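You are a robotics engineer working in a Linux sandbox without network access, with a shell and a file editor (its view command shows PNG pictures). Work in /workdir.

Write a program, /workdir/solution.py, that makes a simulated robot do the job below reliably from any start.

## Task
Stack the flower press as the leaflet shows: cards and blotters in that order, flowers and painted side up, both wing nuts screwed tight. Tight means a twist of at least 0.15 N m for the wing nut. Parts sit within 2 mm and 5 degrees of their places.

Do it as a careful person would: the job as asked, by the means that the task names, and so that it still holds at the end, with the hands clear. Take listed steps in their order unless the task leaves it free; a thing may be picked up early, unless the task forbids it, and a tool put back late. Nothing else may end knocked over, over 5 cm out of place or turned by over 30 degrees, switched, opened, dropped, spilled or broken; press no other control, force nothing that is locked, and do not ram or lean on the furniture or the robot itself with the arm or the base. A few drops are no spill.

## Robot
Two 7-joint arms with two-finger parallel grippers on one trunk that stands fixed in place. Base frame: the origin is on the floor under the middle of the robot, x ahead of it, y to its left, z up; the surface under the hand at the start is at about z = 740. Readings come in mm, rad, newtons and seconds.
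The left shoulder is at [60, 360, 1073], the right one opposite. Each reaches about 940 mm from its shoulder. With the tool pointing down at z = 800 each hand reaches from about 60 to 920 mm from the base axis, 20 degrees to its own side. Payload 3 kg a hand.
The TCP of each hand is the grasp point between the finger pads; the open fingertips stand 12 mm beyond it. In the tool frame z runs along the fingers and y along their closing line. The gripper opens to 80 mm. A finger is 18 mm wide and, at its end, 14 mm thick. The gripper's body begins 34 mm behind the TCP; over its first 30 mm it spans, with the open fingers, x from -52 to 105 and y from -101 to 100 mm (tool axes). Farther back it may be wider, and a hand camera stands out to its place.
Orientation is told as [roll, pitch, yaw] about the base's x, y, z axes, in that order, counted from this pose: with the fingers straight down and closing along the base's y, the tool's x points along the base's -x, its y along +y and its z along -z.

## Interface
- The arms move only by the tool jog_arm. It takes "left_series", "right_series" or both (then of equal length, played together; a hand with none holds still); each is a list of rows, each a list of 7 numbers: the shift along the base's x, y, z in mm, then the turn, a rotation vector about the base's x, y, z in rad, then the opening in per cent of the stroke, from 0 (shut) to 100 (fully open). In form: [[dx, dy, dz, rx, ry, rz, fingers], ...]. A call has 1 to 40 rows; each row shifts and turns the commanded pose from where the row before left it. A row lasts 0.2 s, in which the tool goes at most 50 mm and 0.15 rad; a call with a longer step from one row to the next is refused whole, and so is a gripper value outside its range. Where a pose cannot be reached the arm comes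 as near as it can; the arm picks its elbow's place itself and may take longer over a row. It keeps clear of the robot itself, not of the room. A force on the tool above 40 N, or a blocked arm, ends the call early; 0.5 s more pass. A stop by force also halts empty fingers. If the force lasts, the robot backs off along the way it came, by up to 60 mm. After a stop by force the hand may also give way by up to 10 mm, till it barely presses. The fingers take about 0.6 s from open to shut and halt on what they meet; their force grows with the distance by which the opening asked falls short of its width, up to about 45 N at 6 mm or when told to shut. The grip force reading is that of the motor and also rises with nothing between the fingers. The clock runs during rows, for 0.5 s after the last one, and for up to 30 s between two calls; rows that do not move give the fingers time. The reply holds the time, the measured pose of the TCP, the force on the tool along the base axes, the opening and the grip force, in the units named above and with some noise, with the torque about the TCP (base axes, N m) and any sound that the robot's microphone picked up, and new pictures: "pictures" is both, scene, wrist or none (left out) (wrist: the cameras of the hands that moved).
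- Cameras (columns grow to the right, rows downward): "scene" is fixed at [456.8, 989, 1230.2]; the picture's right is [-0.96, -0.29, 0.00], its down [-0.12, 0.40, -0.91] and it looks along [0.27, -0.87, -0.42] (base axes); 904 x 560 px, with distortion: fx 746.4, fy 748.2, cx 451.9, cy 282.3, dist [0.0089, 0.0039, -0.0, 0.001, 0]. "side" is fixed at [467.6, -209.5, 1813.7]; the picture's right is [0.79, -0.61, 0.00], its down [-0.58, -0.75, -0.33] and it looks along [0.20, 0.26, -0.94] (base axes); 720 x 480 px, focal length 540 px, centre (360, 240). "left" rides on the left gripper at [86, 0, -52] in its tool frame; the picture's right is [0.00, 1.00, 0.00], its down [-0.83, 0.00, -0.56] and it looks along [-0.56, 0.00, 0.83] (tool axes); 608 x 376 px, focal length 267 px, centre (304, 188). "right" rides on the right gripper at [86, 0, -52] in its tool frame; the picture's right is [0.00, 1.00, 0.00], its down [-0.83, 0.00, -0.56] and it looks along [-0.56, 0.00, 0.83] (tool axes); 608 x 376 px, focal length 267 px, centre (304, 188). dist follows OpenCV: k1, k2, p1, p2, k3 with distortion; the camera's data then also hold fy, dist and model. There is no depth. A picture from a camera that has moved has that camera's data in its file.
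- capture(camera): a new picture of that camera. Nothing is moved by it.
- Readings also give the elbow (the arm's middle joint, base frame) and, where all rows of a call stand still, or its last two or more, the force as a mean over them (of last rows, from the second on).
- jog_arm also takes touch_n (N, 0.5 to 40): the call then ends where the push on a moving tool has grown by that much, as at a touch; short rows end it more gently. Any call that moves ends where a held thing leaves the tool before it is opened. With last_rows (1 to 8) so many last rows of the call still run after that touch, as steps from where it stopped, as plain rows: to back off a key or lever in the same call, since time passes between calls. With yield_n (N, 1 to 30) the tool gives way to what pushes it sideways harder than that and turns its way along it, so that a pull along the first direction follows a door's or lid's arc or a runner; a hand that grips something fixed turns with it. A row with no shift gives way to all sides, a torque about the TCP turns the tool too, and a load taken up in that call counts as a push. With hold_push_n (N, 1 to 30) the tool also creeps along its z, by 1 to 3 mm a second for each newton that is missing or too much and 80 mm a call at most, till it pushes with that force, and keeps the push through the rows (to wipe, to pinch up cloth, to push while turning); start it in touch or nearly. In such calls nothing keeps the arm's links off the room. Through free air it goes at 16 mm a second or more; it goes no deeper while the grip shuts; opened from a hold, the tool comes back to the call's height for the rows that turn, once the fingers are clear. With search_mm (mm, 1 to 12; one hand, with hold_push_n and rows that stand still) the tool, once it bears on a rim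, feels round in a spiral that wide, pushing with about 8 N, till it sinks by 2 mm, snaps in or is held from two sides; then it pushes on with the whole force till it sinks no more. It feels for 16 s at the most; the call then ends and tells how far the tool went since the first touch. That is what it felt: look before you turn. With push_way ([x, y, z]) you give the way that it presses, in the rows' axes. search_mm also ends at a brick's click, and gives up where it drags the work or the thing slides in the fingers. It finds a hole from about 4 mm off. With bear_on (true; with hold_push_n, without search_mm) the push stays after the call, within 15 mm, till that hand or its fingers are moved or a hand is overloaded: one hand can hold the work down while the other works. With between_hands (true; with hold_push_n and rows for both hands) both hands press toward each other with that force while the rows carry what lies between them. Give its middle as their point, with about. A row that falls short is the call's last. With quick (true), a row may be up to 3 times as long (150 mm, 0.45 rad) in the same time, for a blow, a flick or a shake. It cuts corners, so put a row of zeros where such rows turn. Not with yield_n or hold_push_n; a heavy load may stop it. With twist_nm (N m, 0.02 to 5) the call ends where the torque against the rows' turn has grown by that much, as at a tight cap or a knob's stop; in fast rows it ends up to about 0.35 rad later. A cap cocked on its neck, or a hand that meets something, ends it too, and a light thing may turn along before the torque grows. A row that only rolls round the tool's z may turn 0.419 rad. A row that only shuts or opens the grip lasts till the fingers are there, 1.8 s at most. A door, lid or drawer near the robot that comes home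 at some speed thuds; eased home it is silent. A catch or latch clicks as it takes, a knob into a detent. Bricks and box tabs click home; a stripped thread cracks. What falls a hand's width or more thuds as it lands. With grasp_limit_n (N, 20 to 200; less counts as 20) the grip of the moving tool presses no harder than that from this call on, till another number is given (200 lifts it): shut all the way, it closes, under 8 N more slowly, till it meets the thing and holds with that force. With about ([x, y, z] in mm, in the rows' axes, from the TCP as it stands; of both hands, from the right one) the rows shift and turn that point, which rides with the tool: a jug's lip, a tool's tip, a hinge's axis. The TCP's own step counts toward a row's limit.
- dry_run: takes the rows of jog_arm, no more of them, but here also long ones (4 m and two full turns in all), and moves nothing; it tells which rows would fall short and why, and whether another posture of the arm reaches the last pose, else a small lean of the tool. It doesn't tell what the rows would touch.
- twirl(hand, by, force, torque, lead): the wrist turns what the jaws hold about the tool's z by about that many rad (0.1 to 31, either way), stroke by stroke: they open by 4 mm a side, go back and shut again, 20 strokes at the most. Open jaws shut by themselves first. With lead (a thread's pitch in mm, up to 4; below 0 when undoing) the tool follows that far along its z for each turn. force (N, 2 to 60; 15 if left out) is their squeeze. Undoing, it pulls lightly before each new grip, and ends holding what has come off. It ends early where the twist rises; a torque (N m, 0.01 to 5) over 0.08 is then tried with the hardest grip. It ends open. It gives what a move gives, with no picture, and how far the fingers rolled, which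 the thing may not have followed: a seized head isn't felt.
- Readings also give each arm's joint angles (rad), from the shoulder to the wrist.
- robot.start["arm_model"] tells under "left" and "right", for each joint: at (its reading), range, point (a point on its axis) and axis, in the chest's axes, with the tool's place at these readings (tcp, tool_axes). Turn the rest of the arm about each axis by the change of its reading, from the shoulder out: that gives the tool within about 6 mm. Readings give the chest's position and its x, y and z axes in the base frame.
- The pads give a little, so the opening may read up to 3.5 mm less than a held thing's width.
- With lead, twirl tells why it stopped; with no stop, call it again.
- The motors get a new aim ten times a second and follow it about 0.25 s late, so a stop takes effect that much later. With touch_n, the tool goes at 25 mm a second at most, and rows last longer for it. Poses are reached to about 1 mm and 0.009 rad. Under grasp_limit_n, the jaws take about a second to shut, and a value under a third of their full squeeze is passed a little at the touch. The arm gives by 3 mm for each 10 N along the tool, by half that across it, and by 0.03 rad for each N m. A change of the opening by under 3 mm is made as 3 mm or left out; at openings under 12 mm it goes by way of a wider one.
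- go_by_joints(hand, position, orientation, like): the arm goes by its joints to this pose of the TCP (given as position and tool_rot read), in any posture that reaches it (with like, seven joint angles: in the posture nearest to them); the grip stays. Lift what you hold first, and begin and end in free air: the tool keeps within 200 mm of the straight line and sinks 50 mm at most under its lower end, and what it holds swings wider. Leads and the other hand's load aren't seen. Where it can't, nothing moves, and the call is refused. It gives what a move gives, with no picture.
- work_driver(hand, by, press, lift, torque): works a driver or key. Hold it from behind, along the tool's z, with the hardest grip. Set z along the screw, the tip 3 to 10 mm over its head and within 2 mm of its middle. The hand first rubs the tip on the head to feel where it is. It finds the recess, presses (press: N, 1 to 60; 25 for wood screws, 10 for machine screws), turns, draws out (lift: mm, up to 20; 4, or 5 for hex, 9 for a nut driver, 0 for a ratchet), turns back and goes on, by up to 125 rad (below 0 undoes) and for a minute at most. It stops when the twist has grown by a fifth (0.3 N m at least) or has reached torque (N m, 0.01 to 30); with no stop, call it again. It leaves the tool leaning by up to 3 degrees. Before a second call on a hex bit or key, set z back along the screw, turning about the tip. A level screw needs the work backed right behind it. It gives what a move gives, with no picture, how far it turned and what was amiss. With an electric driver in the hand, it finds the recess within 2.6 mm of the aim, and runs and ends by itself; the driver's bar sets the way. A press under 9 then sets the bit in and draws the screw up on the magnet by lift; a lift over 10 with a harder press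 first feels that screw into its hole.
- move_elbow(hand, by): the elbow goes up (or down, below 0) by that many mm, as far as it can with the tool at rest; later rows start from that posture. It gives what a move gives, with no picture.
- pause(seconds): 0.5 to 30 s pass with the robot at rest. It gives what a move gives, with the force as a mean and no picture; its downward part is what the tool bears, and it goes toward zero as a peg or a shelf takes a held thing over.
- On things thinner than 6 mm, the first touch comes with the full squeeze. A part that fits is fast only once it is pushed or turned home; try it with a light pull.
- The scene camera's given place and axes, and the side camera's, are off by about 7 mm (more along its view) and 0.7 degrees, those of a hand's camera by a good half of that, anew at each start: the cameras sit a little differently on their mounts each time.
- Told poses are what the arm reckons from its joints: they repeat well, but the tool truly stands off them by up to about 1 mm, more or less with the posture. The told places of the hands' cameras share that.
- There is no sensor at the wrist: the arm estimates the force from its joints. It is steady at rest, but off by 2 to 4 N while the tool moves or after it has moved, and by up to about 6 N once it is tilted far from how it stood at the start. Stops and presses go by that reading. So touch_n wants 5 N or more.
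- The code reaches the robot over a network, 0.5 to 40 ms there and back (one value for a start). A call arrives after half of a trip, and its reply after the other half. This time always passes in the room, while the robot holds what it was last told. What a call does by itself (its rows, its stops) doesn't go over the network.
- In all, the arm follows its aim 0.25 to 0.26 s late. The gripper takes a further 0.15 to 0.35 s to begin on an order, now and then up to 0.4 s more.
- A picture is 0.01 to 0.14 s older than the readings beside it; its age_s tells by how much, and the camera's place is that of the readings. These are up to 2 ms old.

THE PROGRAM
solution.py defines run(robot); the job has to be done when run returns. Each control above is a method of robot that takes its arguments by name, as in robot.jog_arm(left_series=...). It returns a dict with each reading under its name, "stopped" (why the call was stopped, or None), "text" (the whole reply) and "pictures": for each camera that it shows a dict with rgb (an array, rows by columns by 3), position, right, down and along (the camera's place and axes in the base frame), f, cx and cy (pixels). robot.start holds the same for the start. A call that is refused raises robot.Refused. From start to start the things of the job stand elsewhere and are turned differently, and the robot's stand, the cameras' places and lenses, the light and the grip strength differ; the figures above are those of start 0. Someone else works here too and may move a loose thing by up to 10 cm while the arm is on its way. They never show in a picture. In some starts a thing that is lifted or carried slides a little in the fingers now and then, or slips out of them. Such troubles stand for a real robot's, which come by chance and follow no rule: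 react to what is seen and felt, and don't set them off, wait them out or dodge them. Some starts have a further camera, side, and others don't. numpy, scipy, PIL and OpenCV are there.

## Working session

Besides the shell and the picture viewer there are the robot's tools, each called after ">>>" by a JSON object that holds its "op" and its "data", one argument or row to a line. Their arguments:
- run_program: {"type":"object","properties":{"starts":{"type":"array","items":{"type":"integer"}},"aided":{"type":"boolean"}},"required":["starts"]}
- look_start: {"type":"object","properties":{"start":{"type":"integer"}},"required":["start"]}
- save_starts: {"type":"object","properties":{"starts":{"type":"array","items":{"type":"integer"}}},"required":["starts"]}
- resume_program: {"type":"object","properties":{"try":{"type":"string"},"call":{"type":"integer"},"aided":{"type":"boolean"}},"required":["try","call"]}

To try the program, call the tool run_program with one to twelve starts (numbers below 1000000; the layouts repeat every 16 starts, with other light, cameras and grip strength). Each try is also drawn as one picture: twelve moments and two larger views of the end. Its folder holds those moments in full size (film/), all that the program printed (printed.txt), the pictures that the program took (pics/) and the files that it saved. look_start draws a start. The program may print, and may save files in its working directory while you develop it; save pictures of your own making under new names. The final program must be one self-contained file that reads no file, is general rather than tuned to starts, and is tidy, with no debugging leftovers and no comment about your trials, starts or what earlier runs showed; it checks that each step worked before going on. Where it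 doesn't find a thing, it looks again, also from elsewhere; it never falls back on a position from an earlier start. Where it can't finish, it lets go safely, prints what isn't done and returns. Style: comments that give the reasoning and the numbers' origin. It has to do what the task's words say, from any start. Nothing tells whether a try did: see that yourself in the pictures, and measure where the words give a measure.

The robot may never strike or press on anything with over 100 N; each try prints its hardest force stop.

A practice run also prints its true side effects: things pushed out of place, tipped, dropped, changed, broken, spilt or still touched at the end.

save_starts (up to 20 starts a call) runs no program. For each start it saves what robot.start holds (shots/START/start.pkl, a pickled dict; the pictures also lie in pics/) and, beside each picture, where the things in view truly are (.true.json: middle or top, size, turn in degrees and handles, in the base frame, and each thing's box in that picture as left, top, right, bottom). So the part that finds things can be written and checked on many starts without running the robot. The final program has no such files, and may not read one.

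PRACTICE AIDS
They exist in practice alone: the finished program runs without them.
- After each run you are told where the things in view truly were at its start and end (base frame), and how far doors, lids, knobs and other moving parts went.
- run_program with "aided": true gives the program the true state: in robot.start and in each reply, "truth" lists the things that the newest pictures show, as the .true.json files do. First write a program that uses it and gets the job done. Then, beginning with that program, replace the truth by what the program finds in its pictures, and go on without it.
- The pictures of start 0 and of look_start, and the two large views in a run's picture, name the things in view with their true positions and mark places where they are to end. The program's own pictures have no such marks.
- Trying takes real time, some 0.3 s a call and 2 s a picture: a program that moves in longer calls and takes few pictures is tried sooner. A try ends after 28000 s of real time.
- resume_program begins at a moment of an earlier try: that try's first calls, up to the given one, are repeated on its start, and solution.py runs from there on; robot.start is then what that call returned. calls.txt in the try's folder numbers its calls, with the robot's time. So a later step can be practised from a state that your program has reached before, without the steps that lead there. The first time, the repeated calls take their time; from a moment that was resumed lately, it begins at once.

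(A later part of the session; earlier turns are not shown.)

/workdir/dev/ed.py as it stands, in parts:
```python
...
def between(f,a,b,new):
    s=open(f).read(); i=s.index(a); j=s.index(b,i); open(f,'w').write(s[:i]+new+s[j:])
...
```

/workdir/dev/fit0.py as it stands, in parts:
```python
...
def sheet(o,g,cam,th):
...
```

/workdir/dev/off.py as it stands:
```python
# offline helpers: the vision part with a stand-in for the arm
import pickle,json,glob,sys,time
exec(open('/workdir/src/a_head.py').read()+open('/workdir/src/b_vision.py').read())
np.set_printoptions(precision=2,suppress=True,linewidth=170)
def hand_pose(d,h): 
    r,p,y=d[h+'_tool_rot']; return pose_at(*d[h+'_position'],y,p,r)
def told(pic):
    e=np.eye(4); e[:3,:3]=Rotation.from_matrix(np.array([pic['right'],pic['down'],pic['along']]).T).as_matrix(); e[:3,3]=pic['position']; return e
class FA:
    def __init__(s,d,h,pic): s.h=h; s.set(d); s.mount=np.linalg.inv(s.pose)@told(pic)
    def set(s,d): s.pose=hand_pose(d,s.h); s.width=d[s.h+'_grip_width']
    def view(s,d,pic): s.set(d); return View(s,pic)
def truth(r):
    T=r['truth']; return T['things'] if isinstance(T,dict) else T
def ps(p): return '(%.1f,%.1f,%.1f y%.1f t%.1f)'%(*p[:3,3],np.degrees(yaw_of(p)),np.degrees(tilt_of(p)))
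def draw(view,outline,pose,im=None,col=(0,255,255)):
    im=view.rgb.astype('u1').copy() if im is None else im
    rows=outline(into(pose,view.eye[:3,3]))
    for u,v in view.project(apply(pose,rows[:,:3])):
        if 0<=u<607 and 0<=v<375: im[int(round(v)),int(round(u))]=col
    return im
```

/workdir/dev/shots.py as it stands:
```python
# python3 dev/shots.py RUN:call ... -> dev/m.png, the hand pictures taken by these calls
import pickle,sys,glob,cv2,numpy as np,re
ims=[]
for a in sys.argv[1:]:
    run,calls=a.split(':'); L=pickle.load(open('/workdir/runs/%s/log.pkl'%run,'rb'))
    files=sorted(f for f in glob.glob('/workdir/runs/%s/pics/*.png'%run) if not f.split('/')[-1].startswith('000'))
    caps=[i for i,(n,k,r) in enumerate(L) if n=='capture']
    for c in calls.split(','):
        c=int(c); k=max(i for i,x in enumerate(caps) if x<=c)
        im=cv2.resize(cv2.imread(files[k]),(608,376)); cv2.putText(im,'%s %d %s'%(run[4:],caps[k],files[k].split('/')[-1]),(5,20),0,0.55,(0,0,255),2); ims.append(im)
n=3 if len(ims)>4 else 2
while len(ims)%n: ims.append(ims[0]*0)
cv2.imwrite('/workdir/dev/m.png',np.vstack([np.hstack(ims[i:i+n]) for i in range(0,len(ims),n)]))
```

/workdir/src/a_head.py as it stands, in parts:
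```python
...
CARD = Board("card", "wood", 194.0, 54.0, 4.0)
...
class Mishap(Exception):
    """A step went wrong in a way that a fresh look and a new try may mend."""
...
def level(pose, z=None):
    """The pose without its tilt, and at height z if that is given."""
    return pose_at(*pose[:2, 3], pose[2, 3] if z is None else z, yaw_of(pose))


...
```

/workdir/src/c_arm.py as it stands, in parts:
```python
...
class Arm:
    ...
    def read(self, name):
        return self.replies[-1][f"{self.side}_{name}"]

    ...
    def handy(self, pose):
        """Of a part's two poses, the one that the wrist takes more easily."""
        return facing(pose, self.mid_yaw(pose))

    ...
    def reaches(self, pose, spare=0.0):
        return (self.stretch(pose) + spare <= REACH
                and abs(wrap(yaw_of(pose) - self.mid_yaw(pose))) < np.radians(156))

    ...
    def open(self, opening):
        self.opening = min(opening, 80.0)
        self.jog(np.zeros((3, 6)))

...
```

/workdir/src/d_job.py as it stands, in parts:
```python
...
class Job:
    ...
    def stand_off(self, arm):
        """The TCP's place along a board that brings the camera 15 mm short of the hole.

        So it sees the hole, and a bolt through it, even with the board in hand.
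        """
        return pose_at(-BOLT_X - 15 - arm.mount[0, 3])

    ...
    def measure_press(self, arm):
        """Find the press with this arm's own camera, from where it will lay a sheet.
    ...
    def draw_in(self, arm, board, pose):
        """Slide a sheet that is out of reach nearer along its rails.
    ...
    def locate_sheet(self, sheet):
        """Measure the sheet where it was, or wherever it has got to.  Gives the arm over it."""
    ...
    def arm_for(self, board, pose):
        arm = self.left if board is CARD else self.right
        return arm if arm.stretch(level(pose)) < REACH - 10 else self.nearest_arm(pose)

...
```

>>> {"op": "run_program", "data": {
  "starts": [1,2,3,5,9,12],
  "aided": true
}}

```text
start 1: the program ran to its end; ended at 640 s after 437 calls; force stops 0; side effects: none; picture: runs/058_start1/film.png
truly, at the start (base frame, mm): press base middle [572.0, 36.0, 768.0], turned 58.0 degrees; press card middle [511.0, 277.0, 756.0], turned -97.0 degrees; pansy blotter middle [659.0, -284.0, 755.0], turned -91.0 degrees; press card middle [597.0, 269.0, 756.0], turned -96.0 degrees; fern blotter middle [487.0, -276.0, 755.0], turned -92.0 degrees; press card middle [682.0, 260.0, 756.0], turned -95.0 degrees; daisy blotter middle [573.0, -280.0, 755.0], turned -94.0 degrees; press card middle [768.0, 252.0, 756.0], turned -94.0 degrees; top board middle [745.0, -288.0, 759.0], turned -93.0 degrees; wing nut middle [659.0, -126.0, 750.0], turned 10.0 degrees; wing nut middle [734.0, -1.0, 750.0], turned -102.0 degrees; drying rest middle [616.0, -282.0, 747.0], turned -93.0 degrees; drying rest middle [640.0, 265.0, 747.0], turned -96.0 degrees
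truly, at the end (base frame, mm): press base middle [571.0, 38.0, 768.0], turned 58.0 degrees; press card middle [573.0, 38.0, 754.0], turned -122.0 degrees; pansy blotter middle [572.0, 37.0, 757.0], turned -122.0 degrees; press card middle [572.0, 37.0, 761.0], turned -122.0 degrees; fern blotter middle [572.0, 37.0, 764.0], turned -122.0 degrees; press card middle [572.0, 37.0, 767.0], turned -122.0 degrees; daisy blotter middle [572.0, 38.0, 771.0], turned -122.0 degrees; press card middle [573.0, 38.0, 774.0], turned -122.0 degrees; top board middle [572.0, 38.0, 781.0], turned -122.0 degrees; wing nut middle [659.0, -126.0, 750.0], turned 10.0 degrees; wing nut middle [734.0, -1.0, 750.0], turned -102.0 degrees; drying rest middle [640.0, 266.0, 747.0], turned -96.0 degrees; drying rest middle [616.0, -282.0, 747.0], turned -93.0 degrees
Trying again to lay the card: it hangs askew in the fingers.
DROP 163 5 card d4 at [12.0, -9.0] z790 yaw -0 tilt 59
Trying again to lay the card: slip.
DROP 223 6 daisy d-0 at [-4.0, -0.0] z798 yaw 2 tilt 0
Trying again to lay the daisy blotter: slip.
DROP 279 7 card d25 at [-18.0, -37.0] z763 yaw -0 tilt 53
Trying again to lay the card: slip.
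DROP 362 8 top b d9 at [-13.0, 57.0] z751 yaw -0 tilt 13
Trying again to lay the top board: slip.
END t=640 calls=438

start 2: the program ran to its end; ended at 617 s after 427 calls; force stops 1, the hardest at 40 N; side effects: none; picture: runs/058_start2/film.png
truly, at the start (base frame, mm): press base middle [707.0, 98.0, 768.0], turned 11.0 degrees; press card middle [516.0, 374.0, 756.0], turned -85.0 degrees; pansy blotter middle [689.0, -137.0, 755.0], turned -100.0 degrees; press card middle [602.0, 384.0, 756.0], turned -84.0 degrees; fern blotter middle [520.0, -103.0, 755.0], turned -101.0 degrees; press card middle [687.0, 394.0, 756.0], turned -83.0 degrees; daisy blotter middle [605.0, -120.0, 755.0], turned -103.0 degrees; press card middle [773.0, 404.0, 756.0], turned -82.0 degrees; top board middle [773.0, -154.0, 759.0], turned -102.0 degrees; wing nut middle [662.0, 237.0, 750.0], turned 176.0 degrees; wing nut middle [539.0, 154.0, 750.0], turned 93.0 degrees; drying rest middle [647.0, -129.0, 747.0], turned -102.0 degrees; drying rest middle [645.0, 389.0, 747.0], turned -83.0 degrees; leaflet middle [965.0, 73.0, 873.0], turned -83.0 degrees
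truly, at the end (base frame, mm): press base middle [678.0, 78.0, 768.0], turned 11.0 degrees; press card middle [678.0, 78.0, 754.0], turned 11.0 degrees; pansy blotter middle [678.0, 78.0, 757.0], turned -169.0 degrees; press card middle [678.0, 78.0, 761.0], turned 11.0 degrees; fern blotter middle [678.0, 78.0, 764.0], turned -169.0 degrees; press card middle [678.0, 77.0, 767.0], turned 11.0 degrees; daisy blotter middle [678.0, 77.0, 771.0], turned -169.0 degrees; press card middle [678.0, 78.0, 774.0], turned 11.0 degrees; top board middle [678.0, 78.0, 781.0], turned -169.0 degrees; wing nut middle [662.0, 237.0, 750.0], turned 176.0 degrees; wing nut middle [539.0, 154.0, 750.0], turned 93.0 degrees; drying rest middle [645.0, 389.0, 747.0], turned -83.0 degrees; drying rest middle [647.0, -129.0, 747.0], turned -102.0 degrees
Trying again to lay the card: it slipped out of the fingers.
DROP 167 5 card d2 at [-4.0, 10.0] z789 yaw -0 tilt 53
Trying again to lay the card: slip.
Trying again to lay the daisy blotter: it slipped out of the fingers.
DROP 275 7 card d25 at [-0.0, 76.0] z742 yaw -3 tilt 180
Trying again to lay the card: slip.
DROP 358 8 top b d-4 at [6.0, -56.0] z751 yaw 0 tilt 13
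Trying again to lay the top board: slip.
END t=617 calls=428

start 3: the program ran to its end; ended at 687 s after 446 calls; force stops 0; side effects: none; picture: runs/058_start3/film.png
truly, at the start (base frame, mm): press base middle [686.0, 160.0, 768.0], turned 11.0 degrees; press card middle [548.0, 383.0, 756.0], turned -80.0 degrees; pansy blotter middle [725.0, -198.0, 755.0], turned -83.0 degrees; press card middle [632.0, 399.0, 756.0], turned -79.0 degrees; fern blotter middle [554.0, -214.0, 755.0], turned -84.0 degrees; press card middle [717.0, 416.0, 756.0], turned -78.0 degrees; daisy blotter middle [639.0, -206.0, 755.0], turned -86.0 degrees; press card middle [801.0, 433.0, 756.0], turned -77.0 degrees; top board middle [811.0, -190.0, 759.0], turned -85.0 degrees; wing nut middle [692.0, 39.0, 750.0], turned 98.0 degrees; wing nut middle [530.0, 159.0, 750.0], turned -83.0 degrees; drying rest middle [682.0, -202.0, 747.0], turned -85.0 degrees; drying rest middle [675.0, 408.0, 747.0], turned -79.0 degrees
truly, at the end (base frame, mm): press base middle [647.0, 120.0, 768.0], turned 11.0 degrees; press card middle [646.0, 120.0, 754.0], turned 11.0 degrees; pansy blotter middle [647.0, 120.0, 757.0], turned -169.0 degrees; press card middle [647.0, 121.0, 761.0], turned 11.0 degrees; fern blotter middle [647.0, 121.0, 764.0], turned -169.0 degrees; press card middle [647.0, 121.0, 767.0], turned 10.0 degrees; daisy blotter middle [647.0, 121.0, 771.0], turned -170.0 degrees; press card middle [647.0, 121.0, 774.0], turned 10.0 degrees; top board middle [647.0, 120.0, 781.0], turned -170.0 degrees; wing nut middle [720.0, -11.0, 750.0], turned 41.0 degrees; wing nut middle [530.0, 159.0, 750.0], turned -83.0 degrees; drying rest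 middle [674.0, 408.0, 747.0], turned -79.0 degrees
DROP 187 6 daisy d-25 at [-17.0, -65.0] z755 yaw 4 tilt 172
Trying again to lay the daisy blotter: slip.
Trying again to lay the daisy blotter: it lay face down, and has been turned over.
DROP 281 7 card d-4 at [13.0, -40.0] z761 yaw -1 tilt 47
Trying again to lay the card: slip.
DROP 372 8 top b d-7 at [-11.0, -50.0] z762 yaw 1 tilt 41
Trying again to lay the top board: slip.
END t=687 calls=447

start 5: the program ran to its end; ended at 825 s after 523 calls; force stops 0; side effects: none; picture: runs/058_start5/film.png
truly, at the start (base frame, mm): press base middle [627.0, 141.0, 768.0], turned 84.0 degrees; press card middle [538.0, 493.0, 756.0], turned -94.0 degrees; pansy blotter middle [783.0, -108.0, 755.0], turned -98.0 degrees; press card middle [624.0, 490.0, 756.0], turned -93.0 degrees; fern blotter middle [613.0, -80.0, 755.0], turned -99.0 degrees; press card middle [710.0, 487.0, 756.0], turned -92.0 degrees; daisy blotter middle [698.0, -94.0, 755.0], turned -101.0 degrees; press card middle [796.0, 483.0, 756.0], turned -91.0 degrees; top board middle [868.0, -123.0, 759.0], turned -100.0 degrees; wing nut middle [840.0, 58.0, 750.0], turned -98.0 degrees; wing nut middle [718.0, 176.0, 750.0], turned 120.0 degrees; drying rest middle [667.0, 488.0, 747.0], turned -92.0 degrees; drying rest middle [740.0, -101.0, 747.0], turned -100.0 degrees
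truly, at the end (base frame, mm): press base middle [630.0, 135.0, 768.0], turned 85.0 degrees; press card middle [629.0, 135.0, 754.0], turned -95.0 degrees; pansy blotter middle [629.0, 135.0, 757.0], turned -95.0 degrees; press card middle [629.0, 135.0, 761.0], turned -95.0 degrees; fern blotter middle [629.0, 135.0, 764.0], turned -95.0 degrees; press card middle [629.0, 135.0, 767.0], turned -95.0 degrees; daisy blotter middle [629.0, 136.0, 771.0], turned -95.0 degrees; press card middle [631.0, 135.0, 774.0], turned 85.0 degrees; top board middle [630.0, 135.0, 781.0], turned -96.0 degrees; wing nut middle [840.0, 58.0, 750.0], turned -98.0 degrees; wing nut middle [758.0, 175.0, 750.0], turned 110.0 degrees; drying rest middle [667.0, 488.0, 747.0], turned -92.0 degrees
DROP 123 4 fern  d-1 at [5.0, -1.0] z798 yaw -3 tilt 0
Trying again to lay the fern blotter: slip.
DROP 179 5 card d-13 at [-9.0, 37.0] z760 yaw 0 tilt 43
Trying again to lay the card: slip.
DROP 271 6 daisy d-26 at [-7.0, -35.0] z762 yaw 1 tilt 51
Trying again to lay the daisy blotter: slip.
DROP 375 7 card d-2 at [-0.0, 2.0] z799 yaw 4 tilt 0
Trying again to lay the card: slip.
Trying again to lay the card: the fingers missed the card.
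Trying again to lay the card: the fingers missed the card.
DROP 465 8 top b d1 at [7.0, 63.0] z745 yaw 3 tilt 0
Trying again to lay the top board: slip.
END t=825 calls=524

start 9: the program ran to its end; ended at 805 s after 516 calls; force stops 0; side effects: none; picture: runs/058_start9/film.png
truly, at the start (base frame, mm): press base middle [644.0, 153.0, 768.0], turned 20.0 degrees; press card middle [529.0, 371.0, 756.0], turned -96.0 degrees; pansy blotter middle [699.0, -153.0, 755.0], turned -86.0 degrees; press card middle [615.0, 365.0, 756.0], turned -95.0 degrees; fern blotter middle [527.0, -160.0, 755.0], turned -86.0 degrees; press card middle [700.0, 358.0, 756.0], turned -94.0 degrees; daisy blotter middle [613.0, -156.0, 755.0], turned -88.0 degrees; press card middle [786.0, 352.0, 756.0], turned -93.0 degrees; top board middle [785.0, -149.0, 759.0], turned -87.0 degrees; wing nut middle [791.0, 120.0, 750.0], turned 180.0 degrees; wing nut middle [654.0, -18.0, 750.0], turned -128.0 degrees; drying rest middle [656.0, -155.0, 747.0], turned -87.0 degrees; drying rest middle [657.0, 362.0, 747.0], turned -94.0 degrees
truly, at the end (base frame, mm): press base middle [617.0, 144.0, 768.0], turned 21.0 degrees; press card middle [615.0, 144.0, 754.0], turned 20.0 degrees; pansy blotter middle [616.0, 144.0, 757.0], turned -160.0 degrees; press card middle [616.0, 144.0, 761.0], turned 20.0 degrees; fern blotter middle [616.0, 144.0, 764.0], turned -160.0 degrees; press card middle [616.0, 144.0, 767.0], turned 20.0 degrees; daisy blotter middle [617.0, 144.0, 771.0], turned -160.0 degrees; press card middle [616.0, 145.0, 774.0], turned 20.0 degrees; top board middle [618.0, 144.0, 781.0], turned -159.0 degrees; wing nut middle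 [791.0, 120.0, 750.0], turned 180.0 degrees; wing nut middle [654.0, -18.0, 750.0], turned -128.0 degrees; drying rest middle [658.0, 362.0, 747.0], turned -95.0 degrees; drying rest middle [656.0, -155.0, 747.0], turned -87.0 degrees
Trying again to lay the fern blotter: it hangs askew in the fingers.
DROP 174 5 card d11 at [1.0, 41.0] z758 yaw -0 tilt 38
Trying again to lay the card: slip.
Trying again to lay the card: it slipped out of the fingers.
DROP 275 6 daisy d17 at [1.0, 37.0] z761 yaw 0 tilt 47
Trying again to lay the daisy blotter: slip.
Trying again to lay the daisy blotter: the daisy blotter can't be got at.
Trying again to lay the daisy blotter: it slipped out of the fingers.
DROP 402 7 card d4 at [0.0, 3.0] z795 yaw -0 tilt 52
Trying again to lay the card: slip.
DROP 458 8 top b d0 at [18.0, -1.0] z802 yaw 3 tilt 0
Trying again to lay the top board: slip.
Trying again to lay the top board: it slipped out of the fingers.
END t=805 calls=517

start 12: the program ran to its end; ended at 810 s after 552 calls; force stops 0; side effects: none; picture: runs/058_start12/film.png
truly, at the start (base frame, mm): press base middle [637.0, 174.0, 768.0], turned -178.0 degrees; press card middle [524.0, 579.0, 756.0], turned -84.0 degrees; pansy blotter middle [689.0, 10.0, 755.0], turned -82.0 degrees; press card middle [609.0, 590.0, 756.0], turned -83.0 degrees; fern blotter middle [518.0, -9.0, 755.0], turned -83.0 degrees; press card middle [695.0, 601.0, 756.0], turned -82.0 degrees; daisy blotter middle [604.0, 0.0, 755.0], turned -85.0 degrees; press card middle [780.0, 612.0, 756.0], turned -81.0 degrees; top board middle [775.0, 20.0, 759.0], turned -84.0 degrees; wing nut middle [652.0, 345.0, 750.0], turned -54.0 degrees; wing nut middle [893.0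, 97.0, 750.0], turned -33.0 degrees; drying rest middle [647.0, 5.0, 747.0], turned -84.0 degrees
truly, at the end (base frame, mm): press base middle [607.0, 164.0, 768.0], turned -178.0 degrees; press card middle [607.0, 164.0, 754.0], turned 2.0 degrees; pansy blotter middle [607.0, 164.0, 757.0], turned -178.0 degrees; press card middle [607.0, 164.0, 761.0], turned 2.0 degrees; fern blotter middle [607.0, 165.0, 764.0], turned -178.0 degrees; press card middle [607.0, 164.0, 768.0], turned 2.0 degrees; daisy blotter middle [606.0, 164.0, 771.0], turned -178.0 degrees; press card middle [607.0, 164.0, 775.0], turned 2.0 degrees; top board middle [735.0, -1.0, 759.0], turned -73.0 degrees; wing nut middle [652.0, 345.0, 750.0], turned -54.0 degrees; wing nut middle [893.0, 97.0, 750.0], turned -33.0 degrees; drying rest middle [649.0, -26.0, 747.0], turned -74.0 degrees; leaflet middle [967.0, 367.0, 873.0], turned -81.0 degrees
DROP 158 5 card d27 at [19.0, 39.0] z759 yaw -0 tilt 39
Trying again to lay the card: slip.
DROP 232 6 daisy d-11 at [-5.0, -50.0] z756 yaw -0 tilt 34
Trying again to lay the daisy blotter: slip.
Trying again to lay the daisy blotter: the fingers missed the daisy blotter.
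Trying again to lay the daisy blotter: the fingers missed the daisy blotter.
Trying again to lay the daisy blotter: the fingers missed the daisy blotter.
DROP 364 7 card d-14 at [-19.0, -41.0] z761 yaw 0 tilt 48
Trying again to lay the card: slip.
Trying again to lay the card: it hangs askew in the fingers.
Trying again to lay the top board: the left arm can't get there.
Trying again to lay the top board: the right arm can't get there.
Trying again to lay the top board: the right arm can't get there.
Trying again to lay the top board: the right arm can't get there.
Trying again to lay the top board: the right arm can't get there.
Trying again to lay the top board: the right arm can't get there.
Trying again to lay the top board: the right arm can't get there.
TROUBLE could not lay the top board
Traceback (most recent call last):
  File "solution.py", line 1968, in run
    try: _run(_R)
         ~~~~^^^^
  File "solution.py", line 2011, in _run
    j.leave()
    ~~~~~~~^^
  File "solution.py", line 1887, in leave
    self.look_down(self.busy, 480, 0 if self.press is None else self.press[1, 3])
    ~~~~~~~~~~~~~~^^^^^^^^^^^^^^^^^^^^^^^^^^^^^^^^^^^^^^^^^^^^^^^^^^^^^^^^^^^^^^^
  File "solution.py", line 1050, in look_down
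    self.travel(arm, arm.pulled_in(pose_at(x, y, z, pitch=-lean)))
    ~~~~~~~~~~~^^^^^^^^^^^^^^^^^^^^^^^^^^^^^^^^^^^^^^^^^^^^^^^^^^^
  File "solution.py", line 959, in travel
    arm.go(target, speed, within)
    ~~~~~~^^^^^^^^^^^^^^^^^^^^^^^
  File "solution.py", line 796, in go
    raise Mishap(f"the {self.side} arm can't get there")
<run_path>.Mishap: the right arm can't get there

END t=810 calls=553
```

```bash
cd /workdir && grep -n "" runs/058_start12/trace.txt | sed -n '60,175p' | cut -c1-170; cat dev/calls.py
```

```text
60:[250 t386] measure_board daisy blotter (604.0,95.7,742.2 y1.7 t0.4)
61:[252 t387] measure_board daisy blotter (604.1,95.7,742.2 y1.7 t0.3)
62:[252 t387] free_grips []
63:[260 t404] drag_clear (579.1,52.4,743.0 y1.7 t0.0)
64:[262 t406] measure_board daisy blotter (584.4,65.9,742.6 y10.9 t0.1)
65:[264 t408] measure_board daisy blotter (584.4,66.0,742.5 y10.9 t0.1)
66:[264 t408] free_grips [40]
67:Trying again to lay the daisy blotter: the fingers missed the daisy blotter.
68:[271 t419] measure_board daisy blotter (584.2,68.2,742.2 y10.3 t0.2)
69:[271 t419] free_grips [40]
70:[279 t435] drag_clear (559.2,24.9,743.0 y10.3 t0.0)
71:[281 t438] measure_board daisy blotter (568.6,43.5,742.5 y15.2 t0.1)
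72:[283 t439] measure_board daisy blotter (568.6,43.8,742.7 y15.3 t0.0)
73:[283 t439] free_grips [-7, 40, -45, 80, -80]
74:Trying again to lay the daisy blotter: the fingers missed the daisy blotter.
75:[290 t449] measure_board daisy blotter (568.8,43.7,742.5 y15.3 t0.0)
76:[290 t449] free_grips [-7, 40, -45, 80, -80]
77:Trying again to lay the daisy blotter: the fingers missed the daisy blotter.
78:[298 t461] measure_board daisy blotter (568.5,43.6,742.5 y15.3 t0.1)
79:[298 t461] free_grips [-7, 40, -45, 80, -80]
80:[305 t476] drag_clear (520.2,56.6,743.0 y15.3 t0.0)
81:[307 t479] measure_board daisy blotter (537.9,54.4,742.1 y15.5 t0.2)
82:[309 t480] measure_board daisy blotter (537.6,54.4,742.2 y15.5 t0.3)
83:[309 t480] free_grips [-45, 80, -80]
84:[321 t500] measure_stack right card (606.3,163.4,769.6 y1.7 t0.0)
85:[323 t504] measure_board daisy blotter (604.3,4.7,756.7 y95.9 t0.0)
86:[324 t504] shows_flowers True
87:[333 t517] measure_held (7.8,0.2,-9.3 y0.3 t0.5) was (7.7,0.0,-9.0 y0.2 t0.1)
88:[345 t529] measure_stack right daisy blotter (606.3,163.0,772.6 y1.7 t0.0)
89:[346 t529] STEP lay the card
90:[349 t536] measure_stack left daisy blotter (606.5,164.0,772.4 y1.9 t0.0)
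91:[352 t541] measure_board card (779.6,612.5,758.3 y-81.0 t0.0)
92:[354 t542] measure_board card (779.7,612.4,758.1 y-81.0 t0.2)
93:DROP 364 7 card d-14 at [-19.0, -41.0] z761 yaw 0 tilt 48
94:Trying again to lay the card: slip.
95:[368 t561] measure_stack left card None
96:[372 t568] find_leaning (587.9,121.6,763.7 y-178.0 t47.9) [-20. -42. -33.]
97:[379 t588] drag_clear (587.9,71.6,744.0 y-178.0 t0.0)
98:[381 t594] measure_board card (589.8,99.4,744.9 y2.1 t0.1)
99:[383 t595] measure_board card (589.9,99.4,744.5 y2.0 t0.1)
100:[383 t595] free_grips []
101:[391 t612] drag_clear (546.6,74.4,744.0 y2.0 t0.0)
102:[393 t615] measure_board card (548.3,75.4,745.7 y1.9 t0.4)
103:[393 t615] free_grips [40, 80, -80]
104:[406 t639] measure_stack left daisy blotter (606.7,165.0,772.4 y2.0 t0.0)
105:[409 t643] measure_board card (772.4,610.2,758.6 y-83.7 t0.0)
106:[417 t657] measure_held (15.2,0.0,-8.1 y0.1 t4.7) was (14.4,-0.0,-3.3 y-0.1 t0.2)
107:Trying again to lay the card: it hangs askew in the fingers.
108:[425 t670] measure_board card (772.2,609.7,758.4 y-84.1 t0.0)
109:[425 t670] free_grips [-14, -45, -80]
110:[428 t674] measure_stack left daisy blotter (606.5,164.5,772.4 y2.0 t0.0)
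111:[431 t678] measure_board card (772.3,609.4,758.3 y-84.1 t0.2)
112:[438 t691] measure_held (14.7,0.2,-2.4 y-0.2 t1.1) was (14.5,0.0,-2.3 y-0.0 t0.1)
113:[449 t702] measure_stack left card (606.5,164.6,776.4 y1.9 t0.0)
114:[450 t702] STEP lay the top board
115:[452 t703] measure_stack left card (606.7,164.6,776.4 y1.9 t0.0)
116:[454 t706] measure_board top board (772.4,10.7,764.3 y-73.2 t0.2)
117:[456 t708] measure_board top board (772.5,10.8,764.8 y-73.2 t0.2)
118:[463 t720] draw_in (734.2,-0.7,764.8 y-73.2 t0.0)
119:[466 t728] measure_board top board (733.3,-2.1,764.2 y106.6 t0.1)
120:[467 t728] shows_flowers False
121:Trying again to lay the top board: the left arm can't get there.
122:[477 t740] measure_board top board (733.1,-2.1,764.0 y106.6 t0.2)
123:[477 t740] free_grips [-7, 40, -45, 80, -80]
124:Trying again to lay the top board: the right arm can't get there.
125:[496 t763] measure_board top board (734.7,-0.3,764.3 y106.7 t0.2)
126:[496 t763] free_grips [-7, 40, -45, -80]
127:Trying again to lay the top board: the right arm can't get there.
128:[506 t772] measure_board top board (734.9,-0.4,764.6 y106.6 t0.2)
129:[506 t772] free_grips [-7, 40, -45, -80]
130:Trying again to lay the top board: the right arm can't get there.
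131:[516 t780] measure_board top board (734.6,-0.4,764.4 y106.6 t0.2)
132:[516 t780] free_grips [-7, 40, -45, -80]
133:Trying again to lay the top board: the right arm can't get there.
134:[526 t789] measure_board top board (734.8,-0.0,764.3 y106.7 t0.4)
135:[526 t789] free_grips [-7, 40, -45, -80]
136:Trying again to lay the top board: the right arm can't get there.
137:[536 t797] measure_board top board (734.5,-0.4,764.5 y106.6 t0.2)
138:[536 t797] free_grips [-7, 40, -45, -80]
139:Trying again to lay the top board: the right arm can't get there.
140:TROUBLE could not lay the top board
141:Traceback (most recent call last):
142:  File "solution.py", line 1968, in run
143:    try: _run(_R)
144:         ~~~~^^^^
145:  File "solution.py", line 2011, in _run
146:    j.leave()
147:    ~~~~~~~^^
148:  File "solution.py", line 1887, in leave
149:    self.look_down(self.busy, 480, 0 if self.press is None else self.press[1, 3])
150:    ~~~~~~~~~~~~~~^^^^^^^^^^^^^^^^^^^^^^^^^^^^^^^^^^^^^^^^^^^^^^^^^^^^^^^^^^^^^^^
151:  File "solution.py", line 1050, in look_down
152:    self.travel(arm, arm.pulled_in(pose_at(x, y, z, pitch=-lean)))
153:    ~~~~~~~~~~~^^^^^^^^^^^^^^^^^^^^^^^^^^^^^^^^^^^^^^^^^^^^^^^^^^^
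154:  File "solution.py", line 959, in travel
155:    arm.go(target, speed, within)
156:    ~~~~~~^^^^^^^^^^^^^^^^^^^^^^^
157:  File "solution.py", line 796, in go
158:    raise Mishap(f"the {self.side} arm can't get there")
159:<run_path>.Mishap: the right arm can't get there
160:
161:END t=810 calls=553
import pickle,sys,numpy as np
L=pickle.load(open('/workdir/runs/%s/log.pkl'%sys.argv[1],'rb'))
want=sys.argv[4:] 
for n in range(int(sys.argv[2]),min(int(sys.argv[3]),len(L))):
    name,kw,r=L[n]; T=r.get('truth') or []; T=T['things'] if isinstance(T,dict) else T
    tr=[(t['centre'],t['yaw'],t['tilt']) for t in T if any(w in t['name'] for w in want)]
    if name!='jog_arm': print(n,name,tr); continue
    h='left' if 'left_series' in kw else 'right'; s=np.array(kw[h+'_series'])
    print(n,h[0],len(s),s[:,:6].sum(0).round(1)[[0,1,2,5]].tolist(),int(s[-1,6]),[v for k,v in kw.items() if 'series' not in k],r[h+'_position'],r[h+'_tool_rot'][2],'F',r[h+'_contact_force'],'tw',r[h+'_wrist_torque'][2],'w',r[h+'_grip_width'],(r['stopped'] or '')[:18],str(tr).replace('.0','')[1:-1])
```

View /workdir/runs/058_start12/film.png

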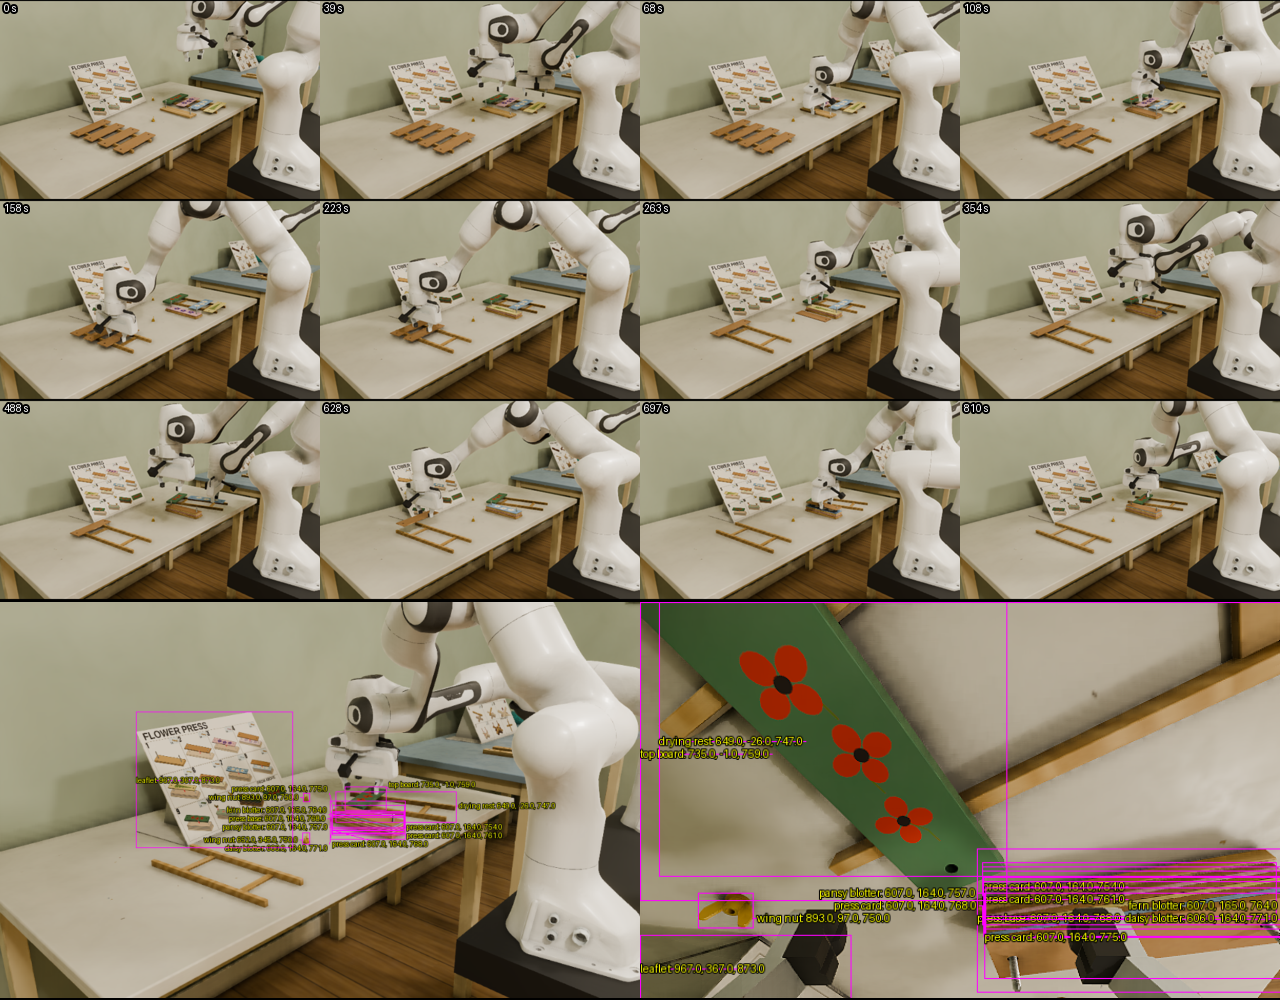

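```bash
cd /workdir && python3 dev/calls.py 058_start12 450 508 | cut -c1-190; python3 dev/shots.py 058_start12:466,467; cat dev/rp.py
```

```text
450 capture []
451 l 2 [-0.2, -0.2, 0.2, 0.0] 85 [] [592.3, 164.2, 835.9] 0.042 F [0.3, 2.2, -0.9] tw -0.02 w 68.0  
452 capture []
453 l 12 [178.2, -127.9, -0.9, -1.5] 87 [] [770.3, 36.5, 834.8] -1.472 F [-1.7, 1.5, -1.0] tw 0.05 w 71.3  
454 capture []
455 l 3 [-2.0, -12.0, 0.2, 0.2] 87 [] [768.5, 23.8, 834.4] -1.275 F [-0.1, 2.3, -1.1] tw -0.09 w 71.3  
456 capture []
457 l 3 [-19.7, 65.5, 0.6, -0.0] 87 [] [748.2, 90.0, 835.0] -1.275 F [-0.4, 1.5, -1.3] tw 0.0 w 71.3  
458 l 4 [0.6, -0.7, -49.2, -0.0] 87 [] [749.2, 89.5, 786.3] -1.284 F [-2.5, 2.0, -0.7] tw -0.08 w 71.3  
459 l 7 [-0.4, -0.2, -24.5, 0.0] 87 [6.0] [748.6, 89.7, 761.2] -1.276 F [-1.5, -0.4, 1.7] tw 0.07 w 71.3  
460 l 3 [0.0, 0.0, 0.0, 0.0] 0 [20] [748.5, 89.7, 761.2] -1.276 F [-1.0, -0.4, 1.2] tw 0.05 w 55.8  
461 l 9 [-38.3, -11.6, 0.0, 0.0] 0 [10] [710.0, 77.2, 761.4] -1.276 F [-1.1, 2.5, 0.3] tw 0.0 w 55.8  
462 l 3 [0.0, 0.0, 0.0, 0.0] 87 [] [710.0, 77.2, 761.4] -1.276 F [-1.3, 2.3, 0.2] tw -0.01 w 69.8  
463 l 5 [0.0, 0.0, 73.6, 0.0] 87 [] [709.6, 78.0, 835.0] -1.276 F [-1.5, 1.9, -1.0] tw -0.12 w 69.8  
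464 l 13 [-279.6, 402.0, 145.0, -0.3] 87 [] [430.0, 479.8, 980.2] -1.571 F [-1.3, 2.2, 0.3] tw -0.06 w 69.8  
465 r 15 [306.1, 472.7, -146.2, 0.3] 87 [] [736.5, -7.1, 835.4] 1.866 F [0.8, -1.3, -1.3] tw 0.03 w 71.3  
466 capture []
467 capture []
468 l 26 [299.3, -468.0, -195.1, 0.3] 87 [] [652.4, 133.4, 835.2] -1.361 F [-0.8, 0.8, 1.0] tw -0.08 w 69.8  
469 l 8 [76.8, -121.7, -50.0, 0.1] 87 [] [652.3, 133.9, 835.4] -1.361 F [-0.8, 0.8, 1.0] tw -0.09 w 69.8  
470 l 8 [76.9, -122.2, -50.2, 0.1] 87 [] [652.3, 133.9, 835.4] -1.361 F [-0.9, 1.0, 0.9] tw -0.09 w 69.8  
471 l 8 [76.9, -122.2, -50.2, 0.1] 87 [] [652.3, 133.9, 835.4] -1.361 F [-0.9, 0.9, 1.0] tw -0.09 w 69.8  
472 l 8 [76.9, -122.2, -50.2, 0.1] 87 [] [652.3, 133.9, 835.4] -1.361 F [-0.8, 0.9, 1.0] tw -0.08 w 69.8  
473 l 8 [76.9, -122.2, -50.2, 0.1] 87 [] [652.3, 133.9, 835.4] -1.361 F [-0.9, 0.9, 1.0] tw -0.09 w 69.8  
474 l 8 [76.9, -122.2, -50.2, 0.1] 87 [] [652.3, 133.9, 835.4] -1.361 F [-0.9, 0.9, 1.0] tw -0.09 w 69.8  
475 l 8 [76.9, -122.2, -50.2, 0.1] 87 [] [652.3, 133.9, 835.4] -1.361 F [-0.9, 0.9, 0.9] tw -0.09 w 69.8  
476 r 2 [-0.9, -2.0, -0.3, -0.0] 87 [] [735.3, -9.1, 835.2] 1.866 F [2.2, -0.5, -0.6] tw 0.07 w 71.3  
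477 capture []
478 r 4 [-13.7, 45.3, -50.1, -0.0] 87 [] [721.9, 36.0, 784.6] 1.861 F [2.3, -2.7, -1.5] tw 0.08 w 71.3  
479 r 6 [-0.3, 0.2, -23.5, -0.0] 87 [6.0] [721.8, 36.6, 761.2] 1.856 F [0.9, -1.9, -1.0] tw 0.06 w 71.3  
480 r 3 [0.0, 0.0, 0.0, 0.0] 0 [20] [721.8, 36.7, 761.2] 1.854 F [1.1, -1.7, -1.4] tw 0.06 w 55.8  
481 r 7 [0.0, 0.0, 60.8, 0.0] 0 [] [722.0, 35.8, 821.7] 1.856 F [0.9, -1.6, -2.1] tw -0.04 w 55.8  
482 r 2 [0.5, 2.2, 0.0, 0.0] 0 [] [722.3, 38.3, 821.5] 1.854 F [0.2, -1.7, -0.9] tw -0.02 w 55.8  
483 r 5 [0.2, -0.3, -51.6, 0.0] 0 [] [722.7, 37.5, 770.3] 1.864 F [1.0, -2.0, -2.3] tw 0.02 w 55.8  
484 r 4 [-0.2, 0.5, -7.9, -0.0] 0 [6.0] [722.5, 38.6, 762.3] 1.855 F [1.4, -1.8, -2.3] tw -0.01 w 55.8  
485 r 3 [0.0, 0.0, 0.0, 0.0] 87 [] [722.8, 38.5, 762.3] 1.855 F [1.4, -1.9, -1.8] tw -0.09 w 69.8  
486 r 5 [0.0, 0.0, 72.7, 0.0] 87 [] [722.4, 38.9, 835.0] 1.855 F [2.3, -1.3, -1.1] tw -0.03 w 69.8  
487 r 15 [-122.9, 125.5, 0.0, -1.8] 85 [] [722.5, 38.7, 835.0] 1.855 F [2.2, -1.3, -1.0] tw -0.03 w 69.8  
488 r 15 [-123.0, 125.7, 0.0, -1.8] 85 [] [722.5, 38.7, 835.0] 1.855 F [2.3, -1.3, -1.0] tw -0.02 w 69.8  
489 r 15 [-123.0, 125.7, 0.0, -1.8] 85 [] [722.4, 38.7, 835.0] 1.855 F [2.2, -1.3, -1.0] tw -0.02 w 69.8  
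490 r 15 [-122.9, 125.7, 0.0, -1.8] 85 [] [722.5, 38.7, 835.0] 1.855 F [2.2, -1.4, -1.1] tw -0.01 w 69.8  
491 r 15 [-123.0, 125.7, 0.0, -1.8] 85 [] [722.4, 38.7, 835.0] 1.855 F [2.1, -1.3, -0.9] tw -0.02 w 69.8  
492 r 15 [-122.9, 125.7, 0.0, -1.8] 85 [] [722.5, 38.7, 835.0] 1.855 F [2.0, -1.1, -1.0] tw -0.02 w 69.8  
493 r 15 [-123.0, 125.7, 0.0, -1.8] 85 [] [722.5, 38.7, 835.0] 1.855 F [2.1, -1.2, -0.9] tw -0.02 w 69.8  
494 r 15 [-123.0, 125.7, 0.0, -1.8] 85 [] [722.5, 38.7, 835.0] 1.855 F [2.1, -1.2, -1.1] tw -0.03 w 69.8  
495 r 3 [13.8, -46.3, 0.0, 0.0] 87 [] [736.2, -8.2, 835.1] 1.864 F [0.6, -0.3, -1.4] tw -0.02 w 69.8  
496 capture []
497 r 15 [-136.7, 172.6, -0.1, -1.8] 85 [] [696.3, 41.9, 835.2] 1.333 F [-0.3, -0.2, -1.4] tw 0.09 w 69.8  
498 r 11 [-96.8, 122.5, -0.2, -1.3] 85 [] [696.3, 41.9, 835.1] 1.335 F [-0.2, -0.4, -1.2] tw 0.09 w 69.8  
499 r 11 [-96.8, 122.5, -0.1, -1.3] 85 [] [696.3, 41.9, 835.1] 1.335 F [-0.2, -0.3, -1.1] tw 0.1 w 69.8  
500 r 11 [-96.8, 122.5, -0.1, -1.3] 85 [] [696.3, 41.9, 835.1] 1.335 F [-0.2, -0.3, -1.2] tw 0.08 w 69.8  
501 r 11 [-96.8, 122.5, -0.1, -1.3] 85 [] [696.3, 41.9, 835.1] 1.335 F [-0.3, -0.2, -1.2] tw 0.11 w 69.8  
502 r 11 [-96.8, 122.5, -0.1, -1.3] 85 [] [696.3, 41.9, 835.1] 1.335 F [-0.2, -0.3, -1.2] tw 0.1 w 69.8  
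503 r 11 [-96.8, 122.5, -0.1, -1.3] 85 [] [696.3, 41.9, 835.1] 1.335 F [-0.3, -0.3, -1.3] tw 0.08 w 69.8  
504 r 11 [-96.8, 122.5, -0.1, -1.3] 85 [] [696.3, 41.9, 835.1] 1.335 F [-0.2, -0.3, -1.3] tw 0.09 w 69.8  
505 r 5 [40.5, -49.1, -0.1, 0.5] 87 [] [737.2, -7.5, 834.9] 1.862 F [1.0, -1.6, -0.2] tw 0.09 w 69.8  
506 capture []
507 r 15 [-137.7, 171.9, 0.1, -1.8] 85 [] [698.0, 42.0, 835.7] 1.333 F [1.3, -2.5, -1.8] tw 0.02 w 69.8  
# offline access to a run: Run('014_start0').view(286)
import sys; sys.path.insert(0,'/workdir/dev')
from off import *
import os,re
class Run:
    def __init__(s,name):
        s.dir='/workdir/runs/'+name; s.log=pickle.load(open(s.dir+'/log.pkl','rb')); s.mount={}
        for h in('left','right'):
            d=s.log[0][2]
            if h in d['pictures']: s.mount[h]=np.linalg.inv(hand_pose(d,h))@told(d['pictures'][h])
        if os.path.exists(s.dir+'/mounts.pkl'): s.mount.update(pickle.load(open(s.dir+'/mounts.pkl','rb')))
        s.files=dict(zip(s.shots(),[f for f in sorted(glob.glob(s.dir+'/pics/*.png'),key=lambda f:int(os.path.basename(f).split('_')[0])) if not os.path.basename(f).startswith('000')]))
    def state(s,n,h):
        for k in range(n,-1,-1):
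            if h+'_position' in s.log[k][2]: return s.log[k][2]
    def shots(s): return [n for n,l in enumerate(s.log) if l[0]=='capture']
    def view(s,n):
        h=s.log[n][1]['camera']; pic=dict(s.log[n][2]['pictures'][h])
        pic['rgb']=cv2.imread(s.files[n])[...,::-1]
        d=s.state(n,h); a=FA(d,h,pic); a.side=h; a.mount=s.mount[h]; v=a.view(d,pic); v.raw=pic['rgb']; return v
    def truth(s,n):
        for k in range(n,-1,-1):
            if s.log[k][2].get('truth'): return truth(s.log[k][2])
```

View /workdir/dev/m.png

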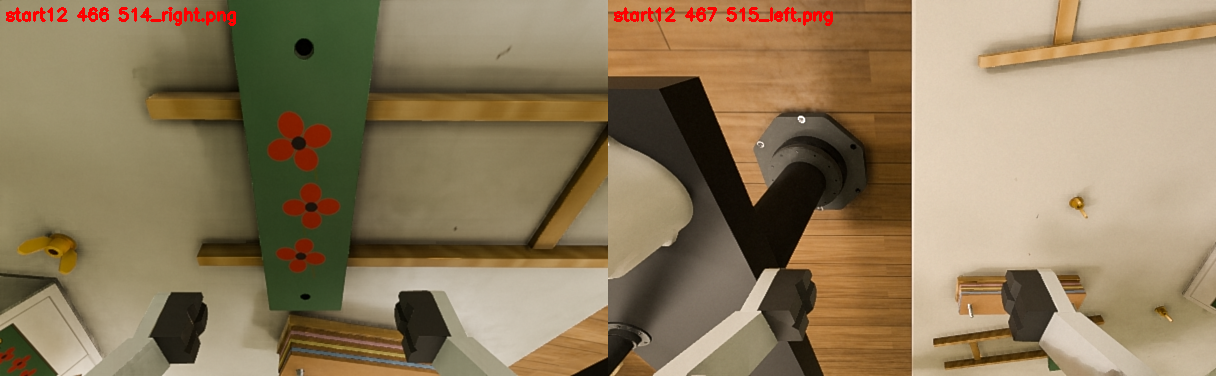

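```bash
cd /workdir && cat > /tmp/e.py <<'E'
exec(open('/workdir/dev/ed.py').read())
between(J, '''        arm = self.arm_for(board, sheet[1])
        self.measure_press(arm)
        if self.locate_sheet''', '''        if board is not CARD and not shows_flowers''', '''        for _ in range(4):  # one and the same arm must measure both, and reach the sheet
            arm = self.arm_for(board, sheet[1])
            self.measure_press(arm)
            if self.locate_sheet(sheet) is arm:
                if arm.reaches(arm.handy(level(sheet[1])) @ self.stand_off(arm)):
                    break
                self.home = sheet[1] = self.draw_in(arm, *sheet)
        else:
            raise Mishap(f"the {board.name} doesn't stay within reach")
''')
E
cat dev/ed.py; grep -n "self.park\|self.use(\|self.busy" src/*.py
```

```text
def sub(f,a,b,n=1):
    s=open(f).read(); assert s.count(a)>=1,(f,a); assert n==0 or s.count(a)==n,(f,a,s.count(a)); open(f,'w').write(s.replace(a,b))
def between(f,a,b,new):
    s=open(f).read(); i=s.index(a); j=s.index(b,i); open(f,'w').write(s[:i]+new+s[j:])
H,V,A,J,N,T=['/workdir/'+f for f in ('src/a_head.py','src/b_vision.py','src/c_arm.py','src/d_job.py','src/e_nuts.py','dev/tail.py')]
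src/d_job.py:32:        self.busy = None      # the arm that is out over the table
src/d_job.py:74:        if self.busy not in (arm, None):
src/d_job.py:75:            self.park(self.busy)
src/d_job.py:76:        self.busy = arm
src/d_job.py:95:        arm = self.busy
src/d_job.py:106:                self.use(arm)
src/d_job.py:107:                self.park(arm)
src/d_job.py:156:        self.park(self.right)
src/d_job.py:180:        self.use(arm)
src/d_job.py:229:        self.use(arm)
src/d_job.py:265:        self.use(arm)
src/d_job.py:459:        self.use(arm)
src/d_job.py:472:            pose = self.search(self.busy, board, guess)
src/d_job.py:474:        return self.busy
src/d_job.py:593:            if apart(sheet[1], self.press) < 40 and self.is_seated(self.busy, board):
src/d_job.py:657:            self.park(other)
src/d_job.py:661:        self.use(other)
src/e_nuts.py:93:        self.use(arm)
src/e_nuts.py:313:        if self.busy is not None:
src/e_nuts.py:315:            self.look_down(self.busy, 480, 0 if self.press is None else self.press[1, 3])
```

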